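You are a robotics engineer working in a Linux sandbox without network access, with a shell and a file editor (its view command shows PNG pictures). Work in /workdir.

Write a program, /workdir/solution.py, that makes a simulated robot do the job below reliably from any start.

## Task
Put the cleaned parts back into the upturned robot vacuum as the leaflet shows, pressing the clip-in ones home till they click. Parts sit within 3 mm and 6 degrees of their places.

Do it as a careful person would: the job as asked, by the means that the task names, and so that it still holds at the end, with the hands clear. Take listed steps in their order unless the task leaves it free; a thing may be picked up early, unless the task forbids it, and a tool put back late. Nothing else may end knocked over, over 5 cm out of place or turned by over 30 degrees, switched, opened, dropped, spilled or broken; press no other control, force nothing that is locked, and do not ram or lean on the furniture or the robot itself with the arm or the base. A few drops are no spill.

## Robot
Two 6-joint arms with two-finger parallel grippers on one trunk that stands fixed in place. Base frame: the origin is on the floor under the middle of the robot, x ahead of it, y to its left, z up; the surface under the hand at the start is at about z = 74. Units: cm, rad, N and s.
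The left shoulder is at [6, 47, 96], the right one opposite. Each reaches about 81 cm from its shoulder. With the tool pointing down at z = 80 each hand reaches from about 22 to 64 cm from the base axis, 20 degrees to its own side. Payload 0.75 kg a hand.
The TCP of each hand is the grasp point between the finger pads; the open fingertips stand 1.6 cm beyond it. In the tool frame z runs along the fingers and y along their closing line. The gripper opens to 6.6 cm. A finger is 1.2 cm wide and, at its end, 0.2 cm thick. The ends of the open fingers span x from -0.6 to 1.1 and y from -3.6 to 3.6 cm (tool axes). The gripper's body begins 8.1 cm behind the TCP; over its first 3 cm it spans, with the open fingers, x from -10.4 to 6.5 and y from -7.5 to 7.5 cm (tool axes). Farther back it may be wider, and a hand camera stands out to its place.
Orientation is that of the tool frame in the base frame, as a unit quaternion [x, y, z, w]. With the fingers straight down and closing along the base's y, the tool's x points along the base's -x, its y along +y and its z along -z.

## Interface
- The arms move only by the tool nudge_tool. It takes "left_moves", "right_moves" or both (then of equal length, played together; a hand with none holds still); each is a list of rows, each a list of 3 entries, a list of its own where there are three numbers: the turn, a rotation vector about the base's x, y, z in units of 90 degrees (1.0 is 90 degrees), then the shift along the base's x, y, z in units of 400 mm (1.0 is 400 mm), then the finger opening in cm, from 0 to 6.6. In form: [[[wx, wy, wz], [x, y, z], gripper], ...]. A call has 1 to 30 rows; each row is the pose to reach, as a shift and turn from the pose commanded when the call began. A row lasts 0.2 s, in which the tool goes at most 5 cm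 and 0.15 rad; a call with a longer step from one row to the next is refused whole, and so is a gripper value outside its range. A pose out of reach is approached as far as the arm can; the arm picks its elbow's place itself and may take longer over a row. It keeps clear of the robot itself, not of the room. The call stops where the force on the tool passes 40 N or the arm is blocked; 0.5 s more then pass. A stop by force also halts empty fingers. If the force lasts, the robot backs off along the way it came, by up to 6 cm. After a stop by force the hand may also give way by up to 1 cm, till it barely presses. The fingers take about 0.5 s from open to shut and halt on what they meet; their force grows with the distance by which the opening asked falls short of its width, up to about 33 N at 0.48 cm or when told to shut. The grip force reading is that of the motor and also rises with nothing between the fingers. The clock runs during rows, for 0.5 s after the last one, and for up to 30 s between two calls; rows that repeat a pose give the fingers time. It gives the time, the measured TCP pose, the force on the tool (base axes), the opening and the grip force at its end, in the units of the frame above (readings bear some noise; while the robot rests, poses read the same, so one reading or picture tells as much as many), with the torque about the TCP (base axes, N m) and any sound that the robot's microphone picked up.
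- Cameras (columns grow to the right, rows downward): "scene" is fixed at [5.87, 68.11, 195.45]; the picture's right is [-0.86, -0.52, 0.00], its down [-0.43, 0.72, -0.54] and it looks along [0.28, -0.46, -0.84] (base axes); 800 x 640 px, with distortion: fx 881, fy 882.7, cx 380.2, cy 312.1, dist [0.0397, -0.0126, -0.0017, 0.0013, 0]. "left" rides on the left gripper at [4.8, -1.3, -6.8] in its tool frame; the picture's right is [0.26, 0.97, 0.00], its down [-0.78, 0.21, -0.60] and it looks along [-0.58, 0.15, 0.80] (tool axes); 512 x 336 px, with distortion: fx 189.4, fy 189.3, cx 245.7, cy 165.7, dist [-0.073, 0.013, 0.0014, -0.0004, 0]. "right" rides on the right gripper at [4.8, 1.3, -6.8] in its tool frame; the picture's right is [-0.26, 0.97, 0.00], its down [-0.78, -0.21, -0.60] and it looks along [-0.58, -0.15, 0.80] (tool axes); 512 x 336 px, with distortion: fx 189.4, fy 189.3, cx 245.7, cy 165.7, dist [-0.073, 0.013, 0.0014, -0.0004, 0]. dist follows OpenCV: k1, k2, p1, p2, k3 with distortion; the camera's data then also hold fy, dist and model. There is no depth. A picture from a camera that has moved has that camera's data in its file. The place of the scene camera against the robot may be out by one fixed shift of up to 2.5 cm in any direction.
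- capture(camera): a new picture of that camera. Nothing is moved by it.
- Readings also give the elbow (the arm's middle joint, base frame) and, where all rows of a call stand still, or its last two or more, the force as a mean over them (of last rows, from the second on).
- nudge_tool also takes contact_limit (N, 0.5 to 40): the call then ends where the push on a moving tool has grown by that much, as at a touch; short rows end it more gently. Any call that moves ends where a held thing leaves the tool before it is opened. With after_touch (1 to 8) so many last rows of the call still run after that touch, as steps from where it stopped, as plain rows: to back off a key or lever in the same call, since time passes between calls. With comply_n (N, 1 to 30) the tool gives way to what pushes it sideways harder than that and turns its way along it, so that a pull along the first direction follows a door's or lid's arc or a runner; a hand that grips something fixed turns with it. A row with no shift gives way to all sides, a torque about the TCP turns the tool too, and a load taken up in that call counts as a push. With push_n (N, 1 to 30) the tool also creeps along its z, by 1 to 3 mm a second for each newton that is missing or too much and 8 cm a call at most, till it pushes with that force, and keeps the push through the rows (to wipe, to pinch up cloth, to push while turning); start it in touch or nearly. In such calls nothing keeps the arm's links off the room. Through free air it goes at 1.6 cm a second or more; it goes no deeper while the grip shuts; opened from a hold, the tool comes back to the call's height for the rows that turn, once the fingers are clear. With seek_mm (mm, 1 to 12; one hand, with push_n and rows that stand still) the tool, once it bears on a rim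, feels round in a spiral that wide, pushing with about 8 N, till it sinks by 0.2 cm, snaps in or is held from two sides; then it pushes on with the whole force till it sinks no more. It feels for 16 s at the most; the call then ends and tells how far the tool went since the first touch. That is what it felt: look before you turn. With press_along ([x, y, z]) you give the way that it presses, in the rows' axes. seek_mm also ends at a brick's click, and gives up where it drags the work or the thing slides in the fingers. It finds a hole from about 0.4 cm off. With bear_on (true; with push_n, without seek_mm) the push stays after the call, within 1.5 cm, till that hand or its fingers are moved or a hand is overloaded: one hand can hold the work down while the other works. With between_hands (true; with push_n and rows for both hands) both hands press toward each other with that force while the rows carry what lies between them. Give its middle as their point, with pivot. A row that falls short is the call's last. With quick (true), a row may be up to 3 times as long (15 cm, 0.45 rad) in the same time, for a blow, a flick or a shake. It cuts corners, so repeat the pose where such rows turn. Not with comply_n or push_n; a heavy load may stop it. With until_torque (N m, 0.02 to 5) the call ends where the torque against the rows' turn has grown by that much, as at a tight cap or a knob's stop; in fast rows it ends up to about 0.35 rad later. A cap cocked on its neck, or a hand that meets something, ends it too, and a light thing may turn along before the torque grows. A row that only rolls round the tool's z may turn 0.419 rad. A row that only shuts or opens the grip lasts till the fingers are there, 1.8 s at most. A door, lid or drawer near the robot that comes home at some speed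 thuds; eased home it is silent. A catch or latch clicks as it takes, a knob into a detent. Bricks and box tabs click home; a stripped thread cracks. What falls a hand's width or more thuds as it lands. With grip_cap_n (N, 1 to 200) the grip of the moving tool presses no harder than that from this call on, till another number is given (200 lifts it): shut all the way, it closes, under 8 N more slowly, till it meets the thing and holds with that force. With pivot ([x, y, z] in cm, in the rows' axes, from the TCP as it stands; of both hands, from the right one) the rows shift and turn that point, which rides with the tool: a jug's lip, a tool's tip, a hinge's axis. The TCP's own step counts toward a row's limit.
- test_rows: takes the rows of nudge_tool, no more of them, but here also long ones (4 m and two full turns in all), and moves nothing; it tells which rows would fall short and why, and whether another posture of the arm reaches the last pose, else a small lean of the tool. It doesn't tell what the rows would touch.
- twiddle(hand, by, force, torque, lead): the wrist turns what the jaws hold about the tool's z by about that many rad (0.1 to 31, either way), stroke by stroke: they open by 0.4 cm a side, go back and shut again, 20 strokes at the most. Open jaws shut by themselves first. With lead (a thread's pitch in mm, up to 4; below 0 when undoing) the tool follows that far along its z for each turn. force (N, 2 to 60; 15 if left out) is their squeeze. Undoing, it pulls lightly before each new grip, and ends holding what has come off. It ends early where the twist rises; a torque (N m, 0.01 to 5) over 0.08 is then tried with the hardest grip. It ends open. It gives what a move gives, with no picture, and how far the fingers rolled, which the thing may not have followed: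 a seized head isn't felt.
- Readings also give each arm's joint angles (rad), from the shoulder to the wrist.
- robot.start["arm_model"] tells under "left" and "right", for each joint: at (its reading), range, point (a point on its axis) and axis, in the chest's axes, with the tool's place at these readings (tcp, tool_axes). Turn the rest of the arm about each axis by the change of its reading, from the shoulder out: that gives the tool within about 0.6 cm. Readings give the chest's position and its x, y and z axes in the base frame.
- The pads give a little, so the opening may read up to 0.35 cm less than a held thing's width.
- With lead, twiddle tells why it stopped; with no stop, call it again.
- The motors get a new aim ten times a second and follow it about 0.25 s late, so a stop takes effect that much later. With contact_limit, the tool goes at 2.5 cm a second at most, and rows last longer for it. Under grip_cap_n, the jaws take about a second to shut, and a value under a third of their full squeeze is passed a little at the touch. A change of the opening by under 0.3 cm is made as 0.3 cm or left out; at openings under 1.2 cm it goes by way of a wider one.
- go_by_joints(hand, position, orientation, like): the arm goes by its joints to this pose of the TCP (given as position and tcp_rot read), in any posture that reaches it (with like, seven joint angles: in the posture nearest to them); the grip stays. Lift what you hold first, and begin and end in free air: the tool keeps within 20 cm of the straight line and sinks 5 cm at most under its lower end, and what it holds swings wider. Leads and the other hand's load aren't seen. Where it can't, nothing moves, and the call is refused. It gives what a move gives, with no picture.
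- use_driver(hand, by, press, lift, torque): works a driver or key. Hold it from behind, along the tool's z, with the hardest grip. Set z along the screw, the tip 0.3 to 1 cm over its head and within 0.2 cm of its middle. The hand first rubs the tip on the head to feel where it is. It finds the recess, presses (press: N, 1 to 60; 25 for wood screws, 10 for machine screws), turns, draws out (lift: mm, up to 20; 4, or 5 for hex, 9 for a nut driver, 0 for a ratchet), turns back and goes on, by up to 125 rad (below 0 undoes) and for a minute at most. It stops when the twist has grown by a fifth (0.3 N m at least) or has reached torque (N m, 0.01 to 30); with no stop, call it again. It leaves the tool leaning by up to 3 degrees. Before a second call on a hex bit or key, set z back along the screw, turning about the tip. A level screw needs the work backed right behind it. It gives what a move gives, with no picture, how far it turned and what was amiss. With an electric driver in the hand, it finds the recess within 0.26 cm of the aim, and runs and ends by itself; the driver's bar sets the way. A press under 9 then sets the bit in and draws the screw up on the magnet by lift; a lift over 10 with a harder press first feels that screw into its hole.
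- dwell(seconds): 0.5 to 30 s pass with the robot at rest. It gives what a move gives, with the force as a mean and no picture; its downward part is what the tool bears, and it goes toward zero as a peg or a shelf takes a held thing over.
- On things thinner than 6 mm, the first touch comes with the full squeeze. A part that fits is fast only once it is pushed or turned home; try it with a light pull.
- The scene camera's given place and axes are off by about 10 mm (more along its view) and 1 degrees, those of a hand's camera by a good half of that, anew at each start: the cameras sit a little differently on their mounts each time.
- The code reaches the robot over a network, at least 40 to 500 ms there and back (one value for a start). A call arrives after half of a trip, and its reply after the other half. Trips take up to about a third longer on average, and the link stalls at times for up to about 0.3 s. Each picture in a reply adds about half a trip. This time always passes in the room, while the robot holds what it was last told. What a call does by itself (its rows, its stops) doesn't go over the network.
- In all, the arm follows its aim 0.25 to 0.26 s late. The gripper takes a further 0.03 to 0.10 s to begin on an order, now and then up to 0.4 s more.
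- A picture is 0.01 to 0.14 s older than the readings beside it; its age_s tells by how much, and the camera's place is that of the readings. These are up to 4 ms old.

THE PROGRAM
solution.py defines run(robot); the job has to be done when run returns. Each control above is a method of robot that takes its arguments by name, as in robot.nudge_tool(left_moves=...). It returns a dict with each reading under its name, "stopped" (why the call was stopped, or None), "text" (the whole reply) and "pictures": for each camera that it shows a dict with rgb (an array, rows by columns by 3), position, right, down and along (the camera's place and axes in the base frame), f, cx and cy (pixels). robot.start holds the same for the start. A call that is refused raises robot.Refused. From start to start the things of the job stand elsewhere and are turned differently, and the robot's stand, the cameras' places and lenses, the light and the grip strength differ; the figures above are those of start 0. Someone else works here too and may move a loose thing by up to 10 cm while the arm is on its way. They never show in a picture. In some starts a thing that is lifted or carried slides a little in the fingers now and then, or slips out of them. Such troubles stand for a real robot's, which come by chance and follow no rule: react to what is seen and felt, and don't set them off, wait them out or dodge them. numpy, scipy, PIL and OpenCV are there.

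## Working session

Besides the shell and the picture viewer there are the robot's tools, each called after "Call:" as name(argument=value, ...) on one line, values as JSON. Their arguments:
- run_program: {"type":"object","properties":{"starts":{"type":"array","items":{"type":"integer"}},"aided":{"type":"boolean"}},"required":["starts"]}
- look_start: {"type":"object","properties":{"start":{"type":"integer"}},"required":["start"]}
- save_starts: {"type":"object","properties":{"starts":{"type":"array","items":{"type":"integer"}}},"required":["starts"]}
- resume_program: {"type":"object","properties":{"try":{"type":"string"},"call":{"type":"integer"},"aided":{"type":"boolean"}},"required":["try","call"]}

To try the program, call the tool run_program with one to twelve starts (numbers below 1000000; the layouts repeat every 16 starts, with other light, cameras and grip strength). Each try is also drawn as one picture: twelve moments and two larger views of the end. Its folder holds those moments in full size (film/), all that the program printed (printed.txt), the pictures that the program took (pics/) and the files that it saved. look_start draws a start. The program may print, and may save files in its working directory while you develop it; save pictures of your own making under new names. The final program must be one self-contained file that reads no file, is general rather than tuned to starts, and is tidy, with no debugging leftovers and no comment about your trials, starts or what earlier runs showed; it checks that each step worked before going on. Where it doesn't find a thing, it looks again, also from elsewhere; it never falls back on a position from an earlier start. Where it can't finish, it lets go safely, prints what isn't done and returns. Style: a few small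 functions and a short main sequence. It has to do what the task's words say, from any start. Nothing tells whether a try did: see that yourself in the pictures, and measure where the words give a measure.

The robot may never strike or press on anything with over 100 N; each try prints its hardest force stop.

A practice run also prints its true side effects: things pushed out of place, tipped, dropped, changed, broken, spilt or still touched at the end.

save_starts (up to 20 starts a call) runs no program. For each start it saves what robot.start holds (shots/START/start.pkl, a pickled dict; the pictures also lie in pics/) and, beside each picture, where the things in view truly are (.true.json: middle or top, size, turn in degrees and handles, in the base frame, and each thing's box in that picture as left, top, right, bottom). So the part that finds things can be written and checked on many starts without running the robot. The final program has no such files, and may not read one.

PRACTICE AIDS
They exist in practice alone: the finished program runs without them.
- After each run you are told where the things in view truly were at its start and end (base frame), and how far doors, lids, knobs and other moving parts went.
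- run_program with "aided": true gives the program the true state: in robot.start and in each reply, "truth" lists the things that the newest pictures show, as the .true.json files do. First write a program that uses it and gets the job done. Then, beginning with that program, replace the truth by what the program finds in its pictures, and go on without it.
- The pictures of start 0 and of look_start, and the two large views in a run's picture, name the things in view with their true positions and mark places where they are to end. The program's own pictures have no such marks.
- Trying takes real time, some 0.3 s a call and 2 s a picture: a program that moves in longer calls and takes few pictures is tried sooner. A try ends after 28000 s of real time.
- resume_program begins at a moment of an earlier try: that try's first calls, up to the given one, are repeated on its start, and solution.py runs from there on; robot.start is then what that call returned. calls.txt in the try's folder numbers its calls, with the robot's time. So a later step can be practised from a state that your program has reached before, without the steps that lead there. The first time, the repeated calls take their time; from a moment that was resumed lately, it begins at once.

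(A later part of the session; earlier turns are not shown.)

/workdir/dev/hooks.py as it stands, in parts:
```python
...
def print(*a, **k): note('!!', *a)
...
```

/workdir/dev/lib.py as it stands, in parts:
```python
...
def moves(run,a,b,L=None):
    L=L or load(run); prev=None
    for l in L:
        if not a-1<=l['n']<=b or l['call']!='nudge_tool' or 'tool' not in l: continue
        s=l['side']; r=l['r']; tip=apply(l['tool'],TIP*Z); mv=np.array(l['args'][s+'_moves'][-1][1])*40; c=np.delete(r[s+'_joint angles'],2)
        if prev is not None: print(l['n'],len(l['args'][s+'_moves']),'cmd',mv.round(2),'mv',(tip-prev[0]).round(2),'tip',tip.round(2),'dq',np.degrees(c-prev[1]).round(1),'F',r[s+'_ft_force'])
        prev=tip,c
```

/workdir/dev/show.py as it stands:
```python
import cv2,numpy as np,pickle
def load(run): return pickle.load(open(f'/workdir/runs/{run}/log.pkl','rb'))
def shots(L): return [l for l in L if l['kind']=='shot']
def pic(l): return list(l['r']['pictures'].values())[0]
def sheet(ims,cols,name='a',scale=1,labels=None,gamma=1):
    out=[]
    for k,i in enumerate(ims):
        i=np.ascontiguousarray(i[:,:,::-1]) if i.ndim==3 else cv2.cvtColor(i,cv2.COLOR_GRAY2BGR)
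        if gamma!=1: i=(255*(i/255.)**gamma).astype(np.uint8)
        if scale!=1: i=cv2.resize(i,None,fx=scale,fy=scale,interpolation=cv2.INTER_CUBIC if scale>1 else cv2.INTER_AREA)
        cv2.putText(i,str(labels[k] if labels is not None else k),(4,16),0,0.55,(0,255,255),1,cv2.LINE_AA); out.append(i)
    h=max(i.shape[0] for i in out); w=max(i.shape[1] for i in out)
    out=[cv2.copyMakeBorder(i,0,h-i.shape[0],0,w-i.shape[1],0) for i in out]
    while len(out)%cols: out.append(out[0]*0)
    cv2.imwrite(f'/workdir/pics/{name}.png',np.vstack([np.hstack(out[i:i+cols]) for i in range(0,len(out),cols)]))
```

```bash
cd /workdir/dev; ls ../runs/016_start4 ../runs/016_start4/film; grep -E "^\[(4[3-7][0-9]|48[01])\]" ../runs/016_start4/trace.txt | cut -c1-220; python3 - <<'EOF'
from lib import *
L=load('016_start4')
moves('016_start4',470,484,L)
for l in L:
    if 440<=l['n']<=500:
        c=[t for t in l['r'].get('truth',[]) if t['name']=='dust cassette']
        if c: print(l['n'],l['call'],c[0]['centre'],c[0]['yaw'],c[0]['tilt'])
EOF
```

```text
../runs/016_start4:
calls.txt
film
film.png
log.pkl
pics
printed.txt
solution.py
trace.txt

../runs/016_start4/film:
00_0s.png
01_39s.png
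02_62s.png
03_104s.png
04_153s.png
05_220s.png
06_275s.png
07_386s.png
08_528s.png
09_689s.png
10_765s.png
11_865s.png
[430] find_deck_again n0 q0.89 a31 d [ 0.39 -0.31 -0.01]
[432] find_deck_again n0 q0.91 a30 d [0. 0. 0.]
[434] find_deck_again n0 q0.92 a30 d [0. 0. 0.]
[436] find_deck_again n0 q0.90 a38 d [ 1.31 -0.87 -0.21]
[438] find_deck_again n0 q0.94 a31 d [ 0.56 -0.27 0.2 ]
[440] find_deck_again n0 q0.93 a31 d [ 0.44 -0.26 -0. ]
[442] pull_vacuum n27 3.2 cm 9 deg
[444] choose_route n0 dust cassette right w0.2 tilt -50/-50 turn None from [ 77. -26.] to [ 47. -47.]
[452] approach n6 [ 0.05 -0.18 0.11] rot [-0.5 0.7 -0.7]
[461] lower n9 above 0.40 off [0.2 0.02] rot [-0.1 0.2 -0.3] F [-4.8 -2. 2.2]
[461] !! the fingers met something above the dust cassette
[464] choose_route n0 NONE dust cassette at [ 77.04 -25.56 73.81]
[471] approach n5 [-0.05 0.03 0.09] rot [-0.2 0.7 0.3]
[478] lower n7 above 0.96 off [0.32 0.06] rot [ 0.4 -1. 0.3] F [2.5 0.4 4.3]
[481] drag n17 dust cassette by [-12.22 -4.45 0. ] TRUE deck xy [18.4 20.8] foot -7.0 yaw 46 tilt 90 vac [49.6, -9.1] -100.0
470 2 cmd [ 0.06 -0.13 -0.12] mv [ 0.06 -0.05 -0.01] tip [ 77.26 -25.65  78.79] dq [-0.1  0.1 -0.2  0.2  0.  -0.2] F [-7.8, -1.3, 1.1]
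471 2 cmd [ 0.03 -0.09 -0.16] mv [-0.02 -0.11 -0.14] tip [ 77.23 -25.76  78.64] dq [-0.1  0.2  0.   0.2 -0.1 -0.2] F [-9.2, -1.2, 2.1]
472 2 cmd [-0.15  0.22 -0.59] mv [ 0.09 -0.02 -0.4 ] tip [ 77.33 -25.79  78.24] dq [ 0.   0.5  0.  -0.2 -0.8 -0.1] F [-2.6, -1.3, 1.6]
473 2 cmd [ 0.04 -0.13 -0.27] mv [ 0.05  0.03 -0.07] tip [ 77.38 -25.76  78.17] dq [ 0.   0.1 -0.1  0.1 -0.3  0. ] F [-3.8, -0.8, 2.1]
474 2 cmd [-0.19 -0.08 -0.13] mv [ 0.06 -0.   -0.03] tip [ 77.45 -25.76  78.14] dq [ 0.   0.   0.5  0.1 -1.   0. ] F [6.6, 2.1, 2.6]
475 2 cmd [ 0.    0.   -0.35] mv [0.02 0.02 0.01] tip [ 77.47 -25.74  78.15] dq [ 0.   0.   0.1  0.1 -0.2  0. ] F [3.9, 1.7, 2.5]
476 2 cmd [ 0.    0.   -0.35] mv [ 0.03  0.   -0.01] tip [ 77.5  -25.73  78.15] dq [ 0.   0.   0.   0.  -0.2  0. ] F [-3.7, 0.5, 5.1]
477 2 cmd [ 0.   -0.   -0.35] mv [ 0.09  0.01 -0.03] tip [ 77.59 -25.73  78.12] dq [ 0.   0.2 -0.2  0.1 -0.4  0. ] F [-9.4, -1.7, 7.0]
478 2 cmd [0.  0.  0.6] mv [ 0.   -0.01 -0.01] tip [ 77.59 -25.74  78.11] dq [0. 0. 0. 0. 0. 0.] F [2.5, 0.4, 4.3]
480 7 cmd [-2.82 -1.03 -0.  ] mv [-11.51  -4.16  -4.12] tip [ 66.08 -29.9   73.98] dq [ -1.3 -17.9  49.2 -13.8 -33.8  12.6] F [9.2, 2.1, 7.9]
481 4 cmd [0. 0. 5.] mv [-1.63 -0.65  1.67] tip [ 64.46 -30.55  75.65] dq [ 0.  -5.   3.2 -9.9  5.9  9.6] F [5.2, 2.5, -5.1]
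482 20 cmd [-1.62  1.82 13.32] mv [-0.14 -0.06  3.66] tip [ 64.32 -30.61  79.31] dq [  0.   -5.1   1.6 -41.3   2.6  41.5] F [5.6, 2.2, -5.0]
483 20 cmd [-2.32  1.22 10.55] mv [-0.19  0.16  0.61] tip [ 64.13 -30.46  79.93] dq [  0.   -1.1   0.5 -12.4  -0.5  13. ] F [4.5, 1.5, -5.9]
484 20 cmd [-2.65  0.9  10.31] mv [ 0.01 -0.    0.73] tip [ 64.14 -30.46  80.65] dq [ 0.  -0.9  0.3 -8.1  0.   7.7] F [3.9, 1.2, -4.5]
440 capture [76.5, -26.5, 76.0] -19.0 0
441 nudge_tool [76.5, -26.5, 76.0] -19.0 0
442 nudge_tool [76.5, -26.5, 76.0] -19.0 0
443 nudge_tool [76.5, -26.5, 76.0] -19.0 0
444 capture [76.5, -26.5, 76.0] -19.0 0
445 nudge_tool [76.5, -26.5, 76.0] -19.0 0
446 capture [76.5, -26.5, 76.0] -19.0 0
447 nudge_tool [76.5, -26.5, 76.0] -19.0 0
448 nudge_tool [76.5, -26.5, 76.0] -19.0 0
449 nudge_tool [76.5, -26.5, 76.0] -19.0 0
450 nudge_tool [76.5, -26.5, 76.0] -19.0 0
451 nudge_tool [76.5, -26.5, 76.0] -19.0 0
452 nudge_tool [76.5, -26.5, 76.0] -19.0 0
453 nudge_tool [76.5, -26.5, 76.0] -19.0 0
454 nudge_tool [76.5, -26.5, 76.0] -19.0 0
455 nudge_tool [76.5, -26.5, 76.0] -19.0 0
456 nudge_tool [76.5, -26.5, 76.0] -19.0 0
457 nudge_tool [76.5, -26.5, 76.0] -19.0 0
458 nudge_tool [76.5, -26.5, 76.0] -19.0 0
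459 nudge_tool [76.5, -26.5, 76.0] -19.0 0
460 nudge_tool [76.5, -26.5, 76.0] -19.0 0
461 nudge_tool [76.5, -26.5, 76.0] -19.0 0
462 nudge_tool [76.6, -25.6, 76.0] -24.0 0
463 nudge_tool [76.6, -25.6, 76.0] -24.0 0
464 capture [76.6, -25.6, 76.0] -24.0 0
465 nudge_tool [76.6, -25.6, 76.0] -24.0 0
466 nudge_tool [76.6, -25.6, 76.0] -24.0 0
467 nudge_tool [76.6, -25.6, 76.0] -24.0 0
468 nudge_tool [76.6, -25.6, 76.0] -24.0 0
469 nudge_tool [76.6, -25.6, 76.0] -24.0 0
470 nudge_tool [76.6, -25.6, 76.0] -24.0 0
471 nudge_tool [76.6, -25.6, 76.0] -24.0 0
472 nudge_tool [76.6, -25.6, 76.0] -24.0 0
473 nudge_tool [76.6, -25.6, 76.0] -24.0 0
474 nudge_tool [76.6, -25.6, 76.0] -24.0 0
475 nudge_tool [76.6, -25.6, 76.0] -24.0 0
476 nudge_tool [76.6, -25.6, 76.0] -24.0 0
477 nudge_tool [76.6, -25.6, 76.0] -24.0 0
478 nudge_tool [76.6, -25.6, 76.0] -24.0 0
479 nudge_tool [70.2, -29.9, 77.0] -52.0 84
480 nudge_tool [67.1, -30.7, 76.8] -55.0 90
481 nudge_tool [66.9, -30.8, 76.8] -54.0 90
482 nudge_tool [70.3, -28.4, 76.0] -54.0 0
483 nudge_tool [70.3, -28.4, 76.0] -54.0 0
484 nudge_tool [70.3, -28.4, 76.0] -54.0 0
485 nudge_tool [70.3, -28.4, 76.0] -54.0 0
486 nudge_tool [70.3, -28.4, 76.0] -54.0 0
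487 nudge_tool [70.3, -28.4, 76.0] -54.0 0
488 nudge_tool [70.3, -28.4, 76.0] -54.0 0
489 nudge_tool [70.3, -28.4, 76.0] -54.0 0
490 nudge_tool [70.3, -28.4, 76.0] -54.0 0
491 nudge_tool [70.3, -28.4, 76.0] -54.0 0
492 nudge_tool [70.3, -28.4, 76.0] -54.0 0
493 nudge_tool [70.3, -28.4, 76.0] -54.0 0
494 nudge_tool [70.3, -28.4, 76.0] -54.0 0
495 nudge_tool [70.3, -28.4, 76.0] -54.0 0
496 nudge_tool [70.3, -28.4, 76.0] -54.0 0
497 nudge_tool [70.3, -28.4, 76.0] -54.0 0
498 nudge_tool [70.3, -28.4, 76.0] -54.0 0
499 nudge_tool [70.3, -28.4, 76.0] -54.0 0
```

```bash
cd /workdir/dev; grep -E "^\[(5[2-6][0-9])\]" ../runs/016_start8/trace.txt | cut -c1-220; python3 - <<'EOF'
from lib import *
L=load('016_start8')
moves('016_start8',531,550,L)
print([ (l['n'],[(t['centre'],t['tilt']) for t in l['r'].get('truth',[]) if 'foam' in t['name']]) for l in L if 528<l['n']<552][::3])
EOF
grep -h -E "press n|lies_in_bay" -B1 ../runs/01[56]*/trace.txt | grep -B1 -A1 -E "NOT HOME" | cut -c1-200 | head -120
```

```text
[523] approach n6 [-0.02 -0.03 0.04] rot [ 0.1 0. -0.1]
[526] lower n3 above -0.09 off [ 0.02 -0.07] rot [-0. 0.1 -0. ] F [2.1 0.8 1.1]
[527] check n0 q0.79 w2.87 held [-0.14 -0.08 0.69] [1.9 -4.2 -0.5]
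[527] find_deck_again n0 q0.82 a57 d [-0. -0. 0.03] | rel [0.14 0.04 3.29] [-0.1 -0.0 0.0] TRUE deck xy [3.4 9.3] foot 0.6 yaw -1 tilt 5
[539] approach n7 [0.08 0.12 0.39] rot [ 0.4 -0.3 -0.3]
[544] lower n5 above 1.59 off [0.12 0.14] rot [ 1. -1. -0.3] F [-0.1 2.3 11.4]
[545] lean n1 -3.5 tip [47.83 -9.16 79.85] F [ 4.5 4. 12. ]
[546] lean n1 -3.5 tip [47.82 -9.15 79.81] F [ 2. 3.7 14.7]
[547] lean n1 7.0 tip [47.82 -9.16 79.84] F [-1.3 1.4 9.9]
[548] press n18 NOT HOME clicked False
[551] find_deck_again n0 q0.59 a178 d [ 0.22 -0.2 0.01]
[551] lies_in_bay n3 False [-0.2 0.18 0.67] [-0.4 -2.0 0.5] TRUE deck xy [3.1 9.2] foot -3.2 yaw 0 tilt 0 vac [37.6, -6.7] -89.0
[551] !! the foam filter lies askew
[551] locate n0 foam filter at [3.06 9.13 -2.73] [-3.1 0.4 -179.6] TRUE deck xy [3.1 9.2] foot -3.2 yaw 0 tilt 0
[551] choose_route n0 NONE foam filter at [47.13 -9.53 78.37]
[551] !! no way was found to bring the foam filter to its place
[551] locate n0 foam filter at [3.06 9.13 -2.73] [-3.1 0.4 -179.6] TRUE deck xy [3.1 9.2] foot -3.2 yaw 0 tilt 0
[551] choose_route n0 NONE foam filter at [47.13 -9.53 78.37]
[551] !! no way was found to bring the foam filter to its place
[551] locate n0 foam filter at [3.06 9.13 -2.73] [-3.1 0.4 -179.6] TRUE deck xy [3.1 9.2] foot -3.2 yaw 0 tilt 0
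[551] choose_route n0 NONE foam filter at [47.13 -9.53 78.37]
[551] !! no way was found to bring the foam filter to its place
[551] locate n0 foam filter at [3.06 9.13 -2.73] [-3.1 0.4 -179.6] TRUE deck xy [3.1 9.2] foot -3.2 yaw 0 tilt 0
[551] choose_route n0 NONE foam filter at [47.13 -9.53 78.37]
[551] !! no way was found to bring the foam filter to its place
[551] locate n0 foam filter at [3.06 9.13 -2.73] [-3.1 0.4 -179.6] TRUE deck xy [3.1 9.2] foot -3.2 yaw 0 tilt 0
[551] choose_route n0 NONE foam filter at [47.13 -9.53 78.37]
[551] !! no way was found to bring the foam filter to its place
[551] STEP FAILED the foam filter could not be brought to its place
[552] END cpu 19.167332083 MB 276
532 13 cmd [ 0.04 -0.12 -3.43] mv [ 0.24 -0.04 -0.26] tip [47.65 -9.14 85.74] dq [  1.1  -1.5   3.3  -3.1  -3.6 140. ] F [0.1, 1.8, 2.5]
533 7 cmd [-0.13 -0.14 -4.41] mv [-0.39 -0.09 -4.85] tip [47.25 -9.23 80.88] dq [ -0.5  -1.   11.4   1.7 -13.3   0.2] F [2.0, 2.9, 0.8]
534 2 cmd [ 0.42  0.16 -0.08] mv [ 0.29 -0.   -0.06] tip [47.54 -9.23 80.82] dq [-0.2  0.7 -1.2  0.   0.6 -0.2] F [-7.2, -6.2, 1.0]
535 2 cmd [ 0.14  0.02 -0.39] mv [ 0.13  0.1  -0.21] tip [47.67 -9.13 80.61] dq [ 0.   0.5 -0.6  0.   0.1 -0.1] F [-5.2, -4.3, 3.0]
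536 2 cmd [-0.14 -0.25 -0.35] mv [ 0.11  0.04 -0.24] tip [47.78 -9.09 80.37] dq [ 0.   0.   0.6  0.  -1.1 -0.1] F [1.0, 0.4, 2.9]
537 2 cmd [ 0.   -0.18 -0.32] mv [-0.01 -0.04 -0.02] tip [47.77 -9.13 80.35] dq [-0.1  0.   0.   0.   0.   0. ] F [1.3, 3.0, 4.1]
538 2 cmd [-0.03 -0.15 -0.38] mv [ 0.   -0.03 -0.25] tip [47.78 -9.17 80.1 ] dq [ 0.  -0.1  0.6  0.  -0.7  0. ] F [3.6, 3.5, 6.0]
539 2 cmd [-0.03 -0.08 -0.17] mv [ 0.01 -0.02 -0.07] tip [47.79 -9.18 80.03] dq [ 0.  -0.1  0.3  0.  -0.5  0. ] F [3.4, 5.3, 8.6]
540 2 cmd [-0.07 -0.11 -0.32] mv [ 0.   -0.01 -0.05] tip [47.79 -9.19 79.99] dq [ 0.  -0.2  0.6  0.  -0.7  0. ] F [4.0, 4.5, 10.3]
541 2 cmd [-0.08 -0.11 -0.35] mv [ 0.01  0.02 -0.03] tip [47.8  -9.17 79.95] dq [ 0.  -0.3  0.6  0.  -0.7  0. ] F [3.4, 4.5, 11.3]
542 2 cmd [ 0.    0.   -0.35] mv [-0.    0.01 -0.01] tip [47.8  -9.15 79.94] dq [ 0.  -0.1  0.2  0.  -0.2  0. ] F [-0.1, 1.3, 11.3]
543 2 cmd [ 0.    0.   -0.35] mv [ 0.04  0.01 -0.11] tip [47.84 -9.15 79.83] dq [ 0.   0.   0.2  0.  -0.5  0. ] F [0.4, 1.6, 13.9]
544 2 cmd [0.  0.  0.6] mv [-0.   -0.01  0.02] tip [47.84 -9.16 79.85] dq [0.  0.  0.1 0.  0.  0. ] F [-0.1, 2.3, 11.4]
545 3 cmd [-0.2  -0.18 -0.56] mv [-0.  0. -0.] tip [47.83 -9.16 79.85] dq [-0.1 -0.1  0.1  0.3  0.  -0.3] F [4.5, 4.0, 12.0]
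546 3 cmd [-0.19 -0.18 -0.56] mv [-0.01  0.   -0.04] tip [47.82 -9.15 79.81] dq [ 0.   0.   0.   0.  -0.1 -0.1] F [2.0, 3.7, 14.7]
547 5 cmd [0.39 0.37 1.11] mv [-0.   -0.    0.03] tip [47.82 -9.16 79.84] dq [ 0.   0.1 -0.1  0.   0.2  0.1] F [-1.3, 1.4, 9.9]
548 4 cmd [0.   0.   5.45] mv [-0.75 -1.12  2.55] tip [ 47.07 -10.28  82.39] dq [-0.3 -1.8 -1.9 -0.2  7.3  0. ] F [0.6, 0.6, -3.8]
550 1 cmd [0. 0. 0.] mv [-0.07  1.01  7.05] tip [47.   -9.27 89.44] dq [  0.   -3.2  -7.6   2.2   9.4 -90.8] F [-1.3, -0.7, -1.6]
[(529, [([47.1, -9.7, 79.9], 40)]), (532, [([47.1, -9.7, 79.9], 40)]), (535, [([47.2, -9.7, 79.8], 39)]), (538, [([47.2, -9.7, 79.6], 40)]), (541, [([47.2, -9.6, 79.5], 38)]), (544, [([47.2, -9.6, 79.4], 35)]), (547, [([47.2, -9.6, 79.3], 32)]), (550, [([46.9, -9.6, 78.5], 0)])]
[765] lean n1 21.0 tip [37.4 -6.18 83.34] F [-7.4 1.7 14.7]
[766] press n25 NOT HOME clicked False
[771] find_deck_again n0 q0.65 a276 d [-0.01 0.07 -0.01]
--
[785] lower n2 above 1.64 off [-0.28 0.32] rot [ 1.6 -0.2 1. ] F [-4.5 3.8 5.5]
[786] press n15 NOT HOME clicked False
[791] find_deck_again n0 q0.70 a266 d [-0.01 -0.03 0.01]
--
[1407] lean n2 38.5 tip [28.47 -8.72 83.5 ] F [ 4.6 -8.7 5.9]
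[1408] press n27 NOT HOME clicked False
[1411] find_deck_again n0 q0.66 a301 d [-0.09 -0.1 0.05]
--
[128] lower n3 above 2.98 off [0.06 0.42] rot [ 0.7 -0.5 -0.2] F [-5.4 -2.3 12. ]
[129] press n8 NOT HOME clicked False
[131] find_deck_again n0 q0.75 a493 d [ 0.04 0.03 -0.04]
--
[253] lower n2 above 2.95 off [-0.14 0.41] rot [ 0.1 -0.5 -0.3] F [-3.2 -0.4 12.6]
[254] press n7 NOT HOME clicked False
[256] find_deck_again n0 q0.72 a371 d [-0.04 0.02 -0.01]
--
[391] lower n4 above 2.79 off [0.76 0.12] rot [ 1.5 -1.7 -0.5] F [ 6.6 4.2 10.6]
[392] press n9 NOT HOME clicked False
[394] find_deck_again n0 q0.59 a353 d [-0.03 0.01 -0.01]
--
[800] lower n3 above 1.56 off [0.03 0. ] rot [ 0.5 -1.1 -0.2] F [ 0. -0.8 5.9]
[801] press n19 NOT HOME clicked False
[804] find_deck_again n0 q0.64 a140 d [ 0.02 0.05 -0.08]
--
[139] lower n3 above 2.42 off [-0.04 0.32] rot [-0.5 1. -0. ] F [-11.5 -11.2 11.8]
[140] press n12 NOT HOME clicked False
[142] find_deck_again n0 q0.75 a536 d [-0.14 0.24 0.01]
--
[232] lower n2 above 1.43 off [ 0.04 -0.04] rot [-0.1 -0.1 -0.2] F [-1.3 -1.9 5.4]
[233] press n13 NOT HOME clicked False
[235] find_deck_again n0 q0.79 a475 d [0.06 0.06 0.01]
--
[420] lower n3 above 2.04 off [-0.06 0.09] rot [ 0.3 0.3 -0.1] F [-4.6 -3.9 13.9]
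[421] press n10 NOT HOME clicked False
[423] find_deck_again n0 q0.61 a403 d [-0.01 -0.02 -0.02]
--
[547] lean n1 7.0 tip [47.82 -9.16 79.84] F [-1.3 1.4 9.9]
[548] press n18 NOT HOME clicked False
[551] find_deck_again n0 q0.59 a178 d [ 0.22 -0.2 0.01]
```

```bash
cd /workdir/dev; grep -E "lies_in_bay|!!" ../runs/01[56]*/trace.txt | grep -v "stopped on its way" | cut -c9-190 | uniq | head -90; cat hooks.py exp6.py inj.py
```

```text
015_start0/trace.txt:[414] !! the fingers met something above the dust cassette
015_start12/trace.txt:[508] !! the foam filter is not in the fingers
015_start12/trace.txt:[561] !! the foam filter was not found
015_start12/trace.txt:[604] !! the foam filter was not found
015_start12/trace.txt:[647] !! the foam filter was not found
015_start12/trace.txt:[1147] !! the wheel unit was not found
015_start12/trace.txt:[1190] !! the wheel unit was not found
015_start12/trace.txt:[1233] !! the wheel unit was not found
015_start12/trace.txt:[1276] !! the wheel unit was not found
015_start12/trace.txt:[1319] !! the wheel unit was not found
015_start12/trace.txt:[1362] !! the wheel unit was not found
015_start12/trace.txt:[1405] !! the wheel unit was not found
015_start12/trace.txt:[1448] !! the wheel unit was not found
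015_start4/trace.txt:[500] !! the dust cassette was not found
015_start4/trace.txt:[559] !! the dust cassette was not found
015_start4/trace.txt:[618] !! the dust cassette was not found
015_start4/trace.txt:[677] !! the dust cassette was not found
015_start4/trace.txt:[771] lies_in_bay n5 True [-0.04 -0.08 -0.09] [2.7 -2.0 1.2] TRUE deck xy [ -0.1 -12.5] foot -1.3 yaw -169 tilt 0 vac [49.5, -9.6] -101.0
015_start4/trace.txt:[791] lies_in_bay n5 False [0.1 0.52 0.77] [23.7 -7.1 -0.3] TRUE deck xy [ 0. -12.2] foot -1.4 yaw -126 tilt 17 vac [49.5, -9.6] -101.0
015_start4/trace.txt:[791] !! the swivel caster lies askew
015_start4/trace.txt:[850] !! the swivel caster was not found
015_start4/trace.txt:[909] !! the swivel caster was not found
015_start4/trace.txt:[968] !! the swivel caster was not found
015_start4/trace.txt:[1099] !! the wheel unit was not found
015_start4/trace.txt:[1158] !! the wheel unit was not found
015_start4/trace.txt:[1217] !! the wheel unit was not found
015_start4/trace.txt:[1268] !! the wheel unit was not found
015_start4/trace.txt:[1319] !! the wheel unit was not found
015_start4/trace.txt:[1378] !! the wheel unit was not found
015_start4/trace.txt:[1430] !! the wheel unit was not found
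015_start4/trace.txt:[1481] !! the wheel unit was not found
015_start9/trace.txt:[429] !! the fingers met something above the dust cassette
015_start9/trace.txt:[1062] !! the wheel unit is not in the fingers
016_start1/trace.txt:[966] !! the cassette lid does not go into its place
016_start1/trace.txt:[1208] !! the cassette lid does not go into its place
016_start1/trace.txt:[1411] lies_in_bay n3 False [-0.43 -0.43 0.64] [-12.0 22.7 2.7] TRUE deck xy [ -0.2 -12.6] foot -1.5 yaw -179 tilt 23 vac [40.8, -11.2] -103.0
016_start1/trace.txt:[1411] !! the swivel caster lies askew
016_start1/trace.txt:[1421] !! no way was found to bring the swivel caster to its place
016_start3/trace.txt:[121] !! a part is no longer in the fingers
016_start3/trace.txt:[131] lies_in_bay n2 False [0.01 0.29 1.77] [21.0 -0.1 -0.1] TRUE deck xy [ 0.1 -7. ] foot -1.6 yaw 0 tilt 21 vac [40.8, -12.5] -90.0
016_start3/trace.txt:[131] !! the battery pack lies askew
016_start3/trace.txt:[131] !! no way was found to bring the battery pack to its place
016_start3/trace.txt:[152] !! a part is no longer in the fingers
016_start3/trace.txt:[247] !! a part is no longer in the fingers
016_start3/trace.txt:[256] lies_in_bay n2 False [-0.08 0.04 2.43] [-0.2 0.8 -9.0] TRUE deck xy [2. 1.9] foot 0.0 yaw 171 tilt 0 vac [40.8, -12.5] -90.0
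016_start3/trace.txt:[256] !! the green roller lies askew
016_start3/trace.txt:[341] !! the fingers met something above the red roller
016_start3/trace.txt:[383] !! a part is no longer in the fingers
016_start3/trace.txt:[394] lies_in_bay n2 False [-0.18 -0.54 1.78] [0.3 -2.3 0.4] TRUE deck xy [-0.3 -1.8] foot 0.0 yaw 1 tilt 0 vac [40.8, -12.5] -90.0
016_start3/trace.txt:[394] !! the red roller lies askew
016_start3/trace.txt:[465] !! a part is no longer in the fingers
016_start3/trace.txt:[544] !! a part is no longer in the fingers
016_start3/trace.txt:[633] !! a part is no longer in the fingers
016_start3/trace.txt:[701] !! a part is no longer in the fingers
016_start3/trace.txt:[782] !! a part is no longer in the fingers
016_start3/trace.txt:[804] lies_in_bay n3 False [0.0 -0.43 0.61] [0.1 0.5 -1.5] TRUE deck xy [0.1 8.7] foot -0.2 yaw 178 tilt 7 vac [40.9, -12.5] -89.0
016_start3/trace.txt:[804] !! the cassette lid lies askew
016_start3/trace.txt:[895] !! the fingers met something above the swivel caster
016_start3/trace.txt:[918] !! the fingers met something above the swivel caster
016_start3/trace.txt:[947] !! a part is no longer in the fingers
016_start3/trace.txt:[1038] !! a part is no longer in the fingers
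016_start3/trace.txt:[1220] !! the wheel unit does not go into its place
016_start3/trace.txt:[1277] !! a part is no longer in the fingers
016_start3/trace.txt:[1374] !! something is in the way of the wheel unit
016_start3/trace.txt:[1426] !! something is in the way of the wheel unit
016_start3/trace.txt:[1481] !! something is in the way of the wheel unit
016_start3/trace.txt:[1538] !! something is in the way of the wheel unit
016_start3/trace.txt:[1593] !! something is in the way of the wheel unit
016_start3/trace.txt:[1600] !! a part is no longer in the fingers
016_start3/trace.txt:[1726] !! a part is no longer in the fingers
016_start4/trace.txt:[461] !! the fingers met something above the dust cassette
016_start6/trace.txt:[114] !! the fingers met something above the battery pack
016_start6/trace.txt:[138] !! the fingers met something above the battery pack
016_start6/trace.txt:[243] !! the fingers met something above the battery pack
016_start6/trace.txt:[267] !! the fingers met something above the battery pack
016_start6/trace.txt:[306] !! the fingers met something above the battery pack
016_start6/trace.txt:[505] !! the fingers met something above the red roller
016_start6/trace.txt:[527] !! a part is no longer in the fingers
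016_start6/trace.txt:[552] !! the fingers met something above the red roller
016_start7/trace.txt:[128] !! a part is no longer in the fingers
016_start7/trace.txt:[142] lies_in_bay n2 False [-0.89 0.17 1.32] [0.6 26.1 -0.1] TRUE deck xy [-0.4 -6.9] foot -2.9 yaw 0 tilt 26 vac [45.3, -6.8] -90.0
016_start7/trace.txt:[142] !! the battery pack lies askew
016_start7/trace.txt:[220] !! a part is no longer in the fingers
016_start7/trace.txt:[235] lies_in_bay n2 False [0.36 -0.41 1.05] [-3.7 3.2 -1.7] TRUE deck xy [-0.6 -6.3] foot 0.0 yaw 179 tilt 0 vac [45.3, -6.8] -90.0
016_start7/trace.txt:[235] !! the battery cover lies askew
016_start7/trace.txt:[319] !! a part is no longer in the fingers
016_start7/trace.txt:[411] !! a part is no longer in the fingers
016_start7/trace.txt:[423] lies_in_bay n2 False [-0.09 0.11 1.24] [-1.9 0.7 0.4] TRUE deck xy [-0.1 -1.1] foot -1.5 yaw 0 tilt 40 vac [45.3, -6.8] -90.0
016_start7/trace.txt:[423] !! the red roller lies askew
016_start7/trace.txt:[423] !! no way was found to bring the red roller to its place


# ======== dev hooks
import pickle, time
np.set_printoptions(precision=2, suppress=True, linewidth=200)
LOG = []
NCALL = [0]
def note(*a):
    _print('[%d]' % NCALL[0], *a, file=TRACE, flush=True)
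TRACE = open('trace.txt', 'w'); _print = print
def print(*a, **k): note('!!', *a)
class Spy:
    def __init__(s, robot): s._r = robot
    def __getattr__(s, k):
        v = getattr(s._r, k)
        if k in ('start', 'Refused') or not callable(v): return v
        def call(**kw):
            r = v(**kw); NCALL[0] += 1
            keep = {a: b for a, b in r.items() if a not in ('pictures',)}
            if k == 'capture':
                d = dict(list(r['pictures'].values())[0]); d['png'] = cv2.imencode('.png', np.asarray(d.pop('rgb')))[1].tobytes(); keep['pic'] = d
            LOG.append(dict(n=NCALL[0], call=k, args=kw, r=keep)); return r
        return call
_look = Arm.look
def look(self):
    p = _look(self); LOG[-1].update(side=self.side, place=p.place.copy(), tool=self.tool, w=self.width, white=np.percentile(self.whites[:25], 65, axis=0)); p.n = NCALL[0]; return p
Arm.look = look
_send = Arm.send
def send(self, path, **o):
    ok = _send(self, path, **o); LOG[-1].update(side=self.side, q=self.q.copy(), tool=self.tool, slack=self.slack.copy()); return ok
Arm.send = send
def save(): pickle.dump(LOG, open('log.pkl', 'wb'))


# ======== dev run with injected slips
import os, resource
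START=int(os.getcwd().split('start')[-1]); INJECT=START in INJECTED; RNG=np.random.default_rng(START); PLAN={}
_send3=Arm.send
def send3(self,poses,**o):
    if self.least_width is not None and PLAN.get('at') is not None:
        PLAN['at']-=1
        if PLAN['at']<0:
            PLAN['at']=None; poses=list(poses); k=int(RNG.integers(1,len(poses)+1)); _send3(self,poses[:k],**o)
            w,self.least_width=self.least_width,None; note('INJECT at',apply(inv(STATE['b'].deck),STATE['b'].load.place[:3,3]))
            self.grip(min(WIDE,self.width+2.5),3); self.least_width=w; self.grip(0,6)
    return _send3(self,poses,**o)
Arm.send=send3
wrap(None,'locate',lambda r,b,part:None if part.on_table and not PLAN.get('was') else '%s at %s %s'%(part.kind.name,fmt(inv(b.deck)@part.place),truth_of(part.kind,part.place[:3,3]).split(' vac')[0]))
class Abort(Exception): pass
_survey=survey
def survey(bench):
    if bench.surveys and INJECT:
        p=STATE['p']; note('GIVE UP',p.kind.name,truth_of(p.kind,p.last_seen if p.last_seen is not None else np.zeros(3))); p.last_seen=None; raise Abort()
    _survey(bench)
def run(robot):
    robot=Spy(robot); bench=Bench([Arm(robot,s) for s in SHOULDER]); failed=[]; STATE['b']=bench
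    try:
        bench.deck=bench.home=calibrate(bench.arms.values()); note('deck',bench.deck[:3,3],heading(bench.deck))
        survey(bench); bench.mark_bounds()
        for step in STEPS:
            if step.within and not bench.holder(step).seated or NCALL[0]>1900: continue
            STATE['p']=next(p for p in bench.parts if p.kind is step.kind and not p.seated)
            if INJECT: PLAN['at']=int(RNG.choice([1,1,2]))
            try: do_step(bench,step)
            except (Trouble,Abort) as t:
                note('STEP FAILED',t); failed.append(step.kind.name)
                if not INJECT: break
                if step.kind is not CASSETTE: bench.parts.remove(STATE['p'])
        leave(bench,step)
    except Exception: note(traceback.format_exc()); failed.append('CRASH')
    finally: save(); note('END cpu',time.process_time(),'MB',resource.getrusage(0).ru_maxrss//1024); _print(failed)
INJECTED=(3,7)
```

```bash
cd /workdir/dev; for x in "015_start0 395 440" "015_start9 410 450" "016_start6 480 590" "016_start3 325 365" "016_start3 870 950"; do set -- $x; echo "== $x"; awk -v a=$2 -v b=$3 '{n=substr($1,2)+0} n>=a&&n<=b' ../runs/$1/trace.txt | grep -v STOP | cut -c1-170; done
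```

```text
== 015_start0 395 440
[396] choose_route n0 dust cassette right w0.2 tilt 39/40 turn None from [ 73. -26.] to [ 33. -32.]
[404] approach n5 [ 0.17 -0.17 0.14] rot [-0.1 0.1 -0.4]
[414] lower n10 above 0.49 off [0.36 0.03] rot [ 0.5 -1. -0.4] F [3. 0.8 6.7]
[414] !! the fingers met something above the dust cassette
[418] choose_route n0 dust cassette right w0.2 tilt -39/-40 turn None from [ 72. -26.] to [ 53. -40.]
[425] approach n5 [-0.08 -0.02 0.1 ] rot [0.3 0.3 0. ]
[432] lower n7 above 0.06 off [0.05 0.03] rot [0.1 0.8 0.3] F [-0.7 -0.7 0.8]
[435] check n0 q1.17 w0.10 held [0.16 -0.03 0.32] [-0.6 -0.1 -0.3]
[438] check n0 q1.37 w0.10 held [0.16 -0.03 0.32] [-0.6 -0.1 -0.3]
== 015_start9 410 450
[412] choose_route n0 dust cassette right w0.2 tilt 31/30 turn 0 from [ 52. -54.] to [ 59. -11.]
[422] approach n7 [ 0.04 -0.05 0.08] rot [0.3 0.4 0.3]
[429] lower n7 above 0.38 off [0.04 0.19] rot [0.5 0.2 0.2] F [ 5.3 -1. 5.5]
[429] !! the fingers met something above the dust cassette
[433] choose_route n0 dust cassette right w0.2 tilt -31/-30 turn 0 from [ 52. -54.] to [ 59. -11.]
[442] approach n6 [-0.02 0.04 0.08] rot [ 0. 0.2 -0.6]
[448] lower n6 above 0.01 off [-0.07 -0.05] rot [-0. 0.4 -0.7] F [ 2.5 -1. 0.4]
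== 016_start6 480 590
[480] lower n4 above 0.80 off [ 0.1 -0.16] rot [ 0.3 0.3 -0.1] F [ 4.5 -7. 1.3]
[481] press n14 HOME clicked False
[485] choose_route n0 red roller right w2.6 tilt 20/20 turn 0 from [ 24. -24.] to [38. 3.]
[493] approach n6 [-0. -0.04 0.14] rot [-0.7 0.4 -0.5]
[505] lower n12 above 0.49 off [-0.1 -0.29] rot [-0.4 0.6 0. ] F [ 0.9 1.6 -2. ]
[505] !! the fingers met something above the red roller
[507] choose_route n0 red roller right w2.6 tilt -5/-5 turn 0 from [ 24. -24.] to [38. 3.]
[516] approach n6 [-0.02 -0.01 0.12] rot [-0.1 -0.1 -0.4]
[523] lower n7 above -0.00 off [-0.03 0.02] rot [-0.2 0.1 -0.2] F [-0.4 1. 0.9]
[526] check n0 q1.09 w2.55 held [-0.03 0.01 -0.01] [0.3 0.1 -0.1]
[527] !! a part is no longer in the fingers
[530] take_stock n0 missing ['side brush']
[533] choose_route n0 red roller right w2.6 tilt 20/20 turn 0 from [ 24. -15.] to [38. 3.]
[544] approach n8 [ 0.02 -0.02 0.14] rot [0.2 0.2 0.3]
[552] lower n8 above 0.42 off [0.07 0.13] rot [0.1 0.5 0.8] F [-0.5 1.1 5.5]
[552] !! the fingers met something above the red roller
[554] choose_route n0 red roller right w2.6 tilt -10/-10 turn 180 from [ 24. -15.] to [38. 3.]
[562] approach n6 [-0.05 -0.04 0.1 ] rot [-0.1 0. -0.1]
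[570] lower n8 above 0.00 off [ 0.06 -0. ] rot [-0. 0.1 0.1] F [-0.6 -1.2 1.1]
[573] check n0 q0.88 w2.55 held [0.02 0.04 -0.15] [-0.8 -1.4 -0.3]
[576] check n0 q0.82 w2.55 held [0.02 0.04 -0.15] [-0.8 -1.4 -0.3]
[576] find_deck_again n0 q0.77 a173 d [-0.01 0.02 0.01] | rel [0.05 -0.25 3.73] [-0.9 -0.3 -0.3] TRUE deck xy [ 0.1 -1.3] foot 1.2 yaw -1 tilt 90
[582] approach n6 [0.04 0. 0.01] rot [-0.7 0.2 0.2]
[586] lower n4 above 0.06 off [-0.01 -0.02] rot [-0.6 0.1 0.3] F [-0.8 -2. 1.6]
[587] check n0 q0.78 w2.55 held [0.02 0.04 -0.15] [-0.8 -1.4 -0.3]
[587] find_deck_again n0 q0.69 a159 d [-0.01 -0.02 0. ] | rel [0.02 0.0 1.61] [-0.2 -0.5 0.3] TRUE deck xy [-0. -1.1] foot -1.0 yaw 0 tilt 91
== 016_start3 325 365
[331] approach n8 [-0.04 -0. 0.13] rot [ 0.4 -0.1 0.3]
[341] lower n10 above 1.24 off [-0.19 -0.18] rot [-0. 0.1 -0.2] F [ 1. 2.1 -3.1]
[341] !! the fingers met something above the red roller
[344] choose_route n0 red roller right w2.6 tilt -11/-10 turn 0 from [ 23. -37.] to [ 40. -13.]
[355] approach n8 [ 0.02 -0.04 0.11] rot [-2.7 0.9 -0.2]
== 016_start3 870 950
[870] lean n1 -3.5 tip [ 50.54 -12.75 82.03] F [ 1.1 0.8 14.8]
[871] HEARD snap F [ 5.6  4.2 17.9]
[871] lean n1 -3.5 tip [ 50.57 -12.68 81.97] F [ 5.6 4.2 17.9]
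[872] lean n1 17.5 tip [ 50.56 -12.69 81.99] F [2.1 1.4 4.2]
[873] press n19 HOME clicked True
[878] choose_route n0 swivel caster right w3.1 tilt -10/-10 turn 0 from [22. 7.] to [ 29. -13.]
[888] approach n5 [-0.01 -0.11 0.06] rot [-0.4 0.4 0.1]
[895] lower n7 above 2.22 off [-0.1 -0.29] rot [-0.7 0.5 0.2] F [-2.5 -4. 0.7]
[895] !! the fingers met something above the swivel caster
[900] choose_route n0 swivel caster right w3.1 tilt 5/5 turn 180 from [22. 7.] to [ 29. -13.]
[911] approach n6 [ 0.03 -0.06 0.1 ] rot [ 0.1 -0.1 -0.2]
[918] lower n7 above 2.32 off [ 0.14 -0.35] rot [-0.6 0.1 -0.4] F [-0.6 -2.2 1.3]
[918] !! the fingers met something above the swivel caster
[923] choose_route n0 swivel caster right w3.1 tilt 15/15 turn 180 from [22. 7.] to [ 29. -13.]
[933] approach n5 [-0.07 -0.15 -0.14] rot [-1.1 0.8 0.1]
[941] lower n8 above -0.03 off [-0. -0.12] rot [-0.6 0.5 -0.4] F [ 2.2 4.6 -0.1]
[944] check n0 q1.11 w2.96 held [0.18 0.01 -0.3] [-0.1 0.9 -2.3]
[945] INJECT at [-20.52 -18.42   6.64]
[946] HEARD thud F [ 0.2 -1.2 -3.2]
[947] !! a part is no longer in the fingers
```

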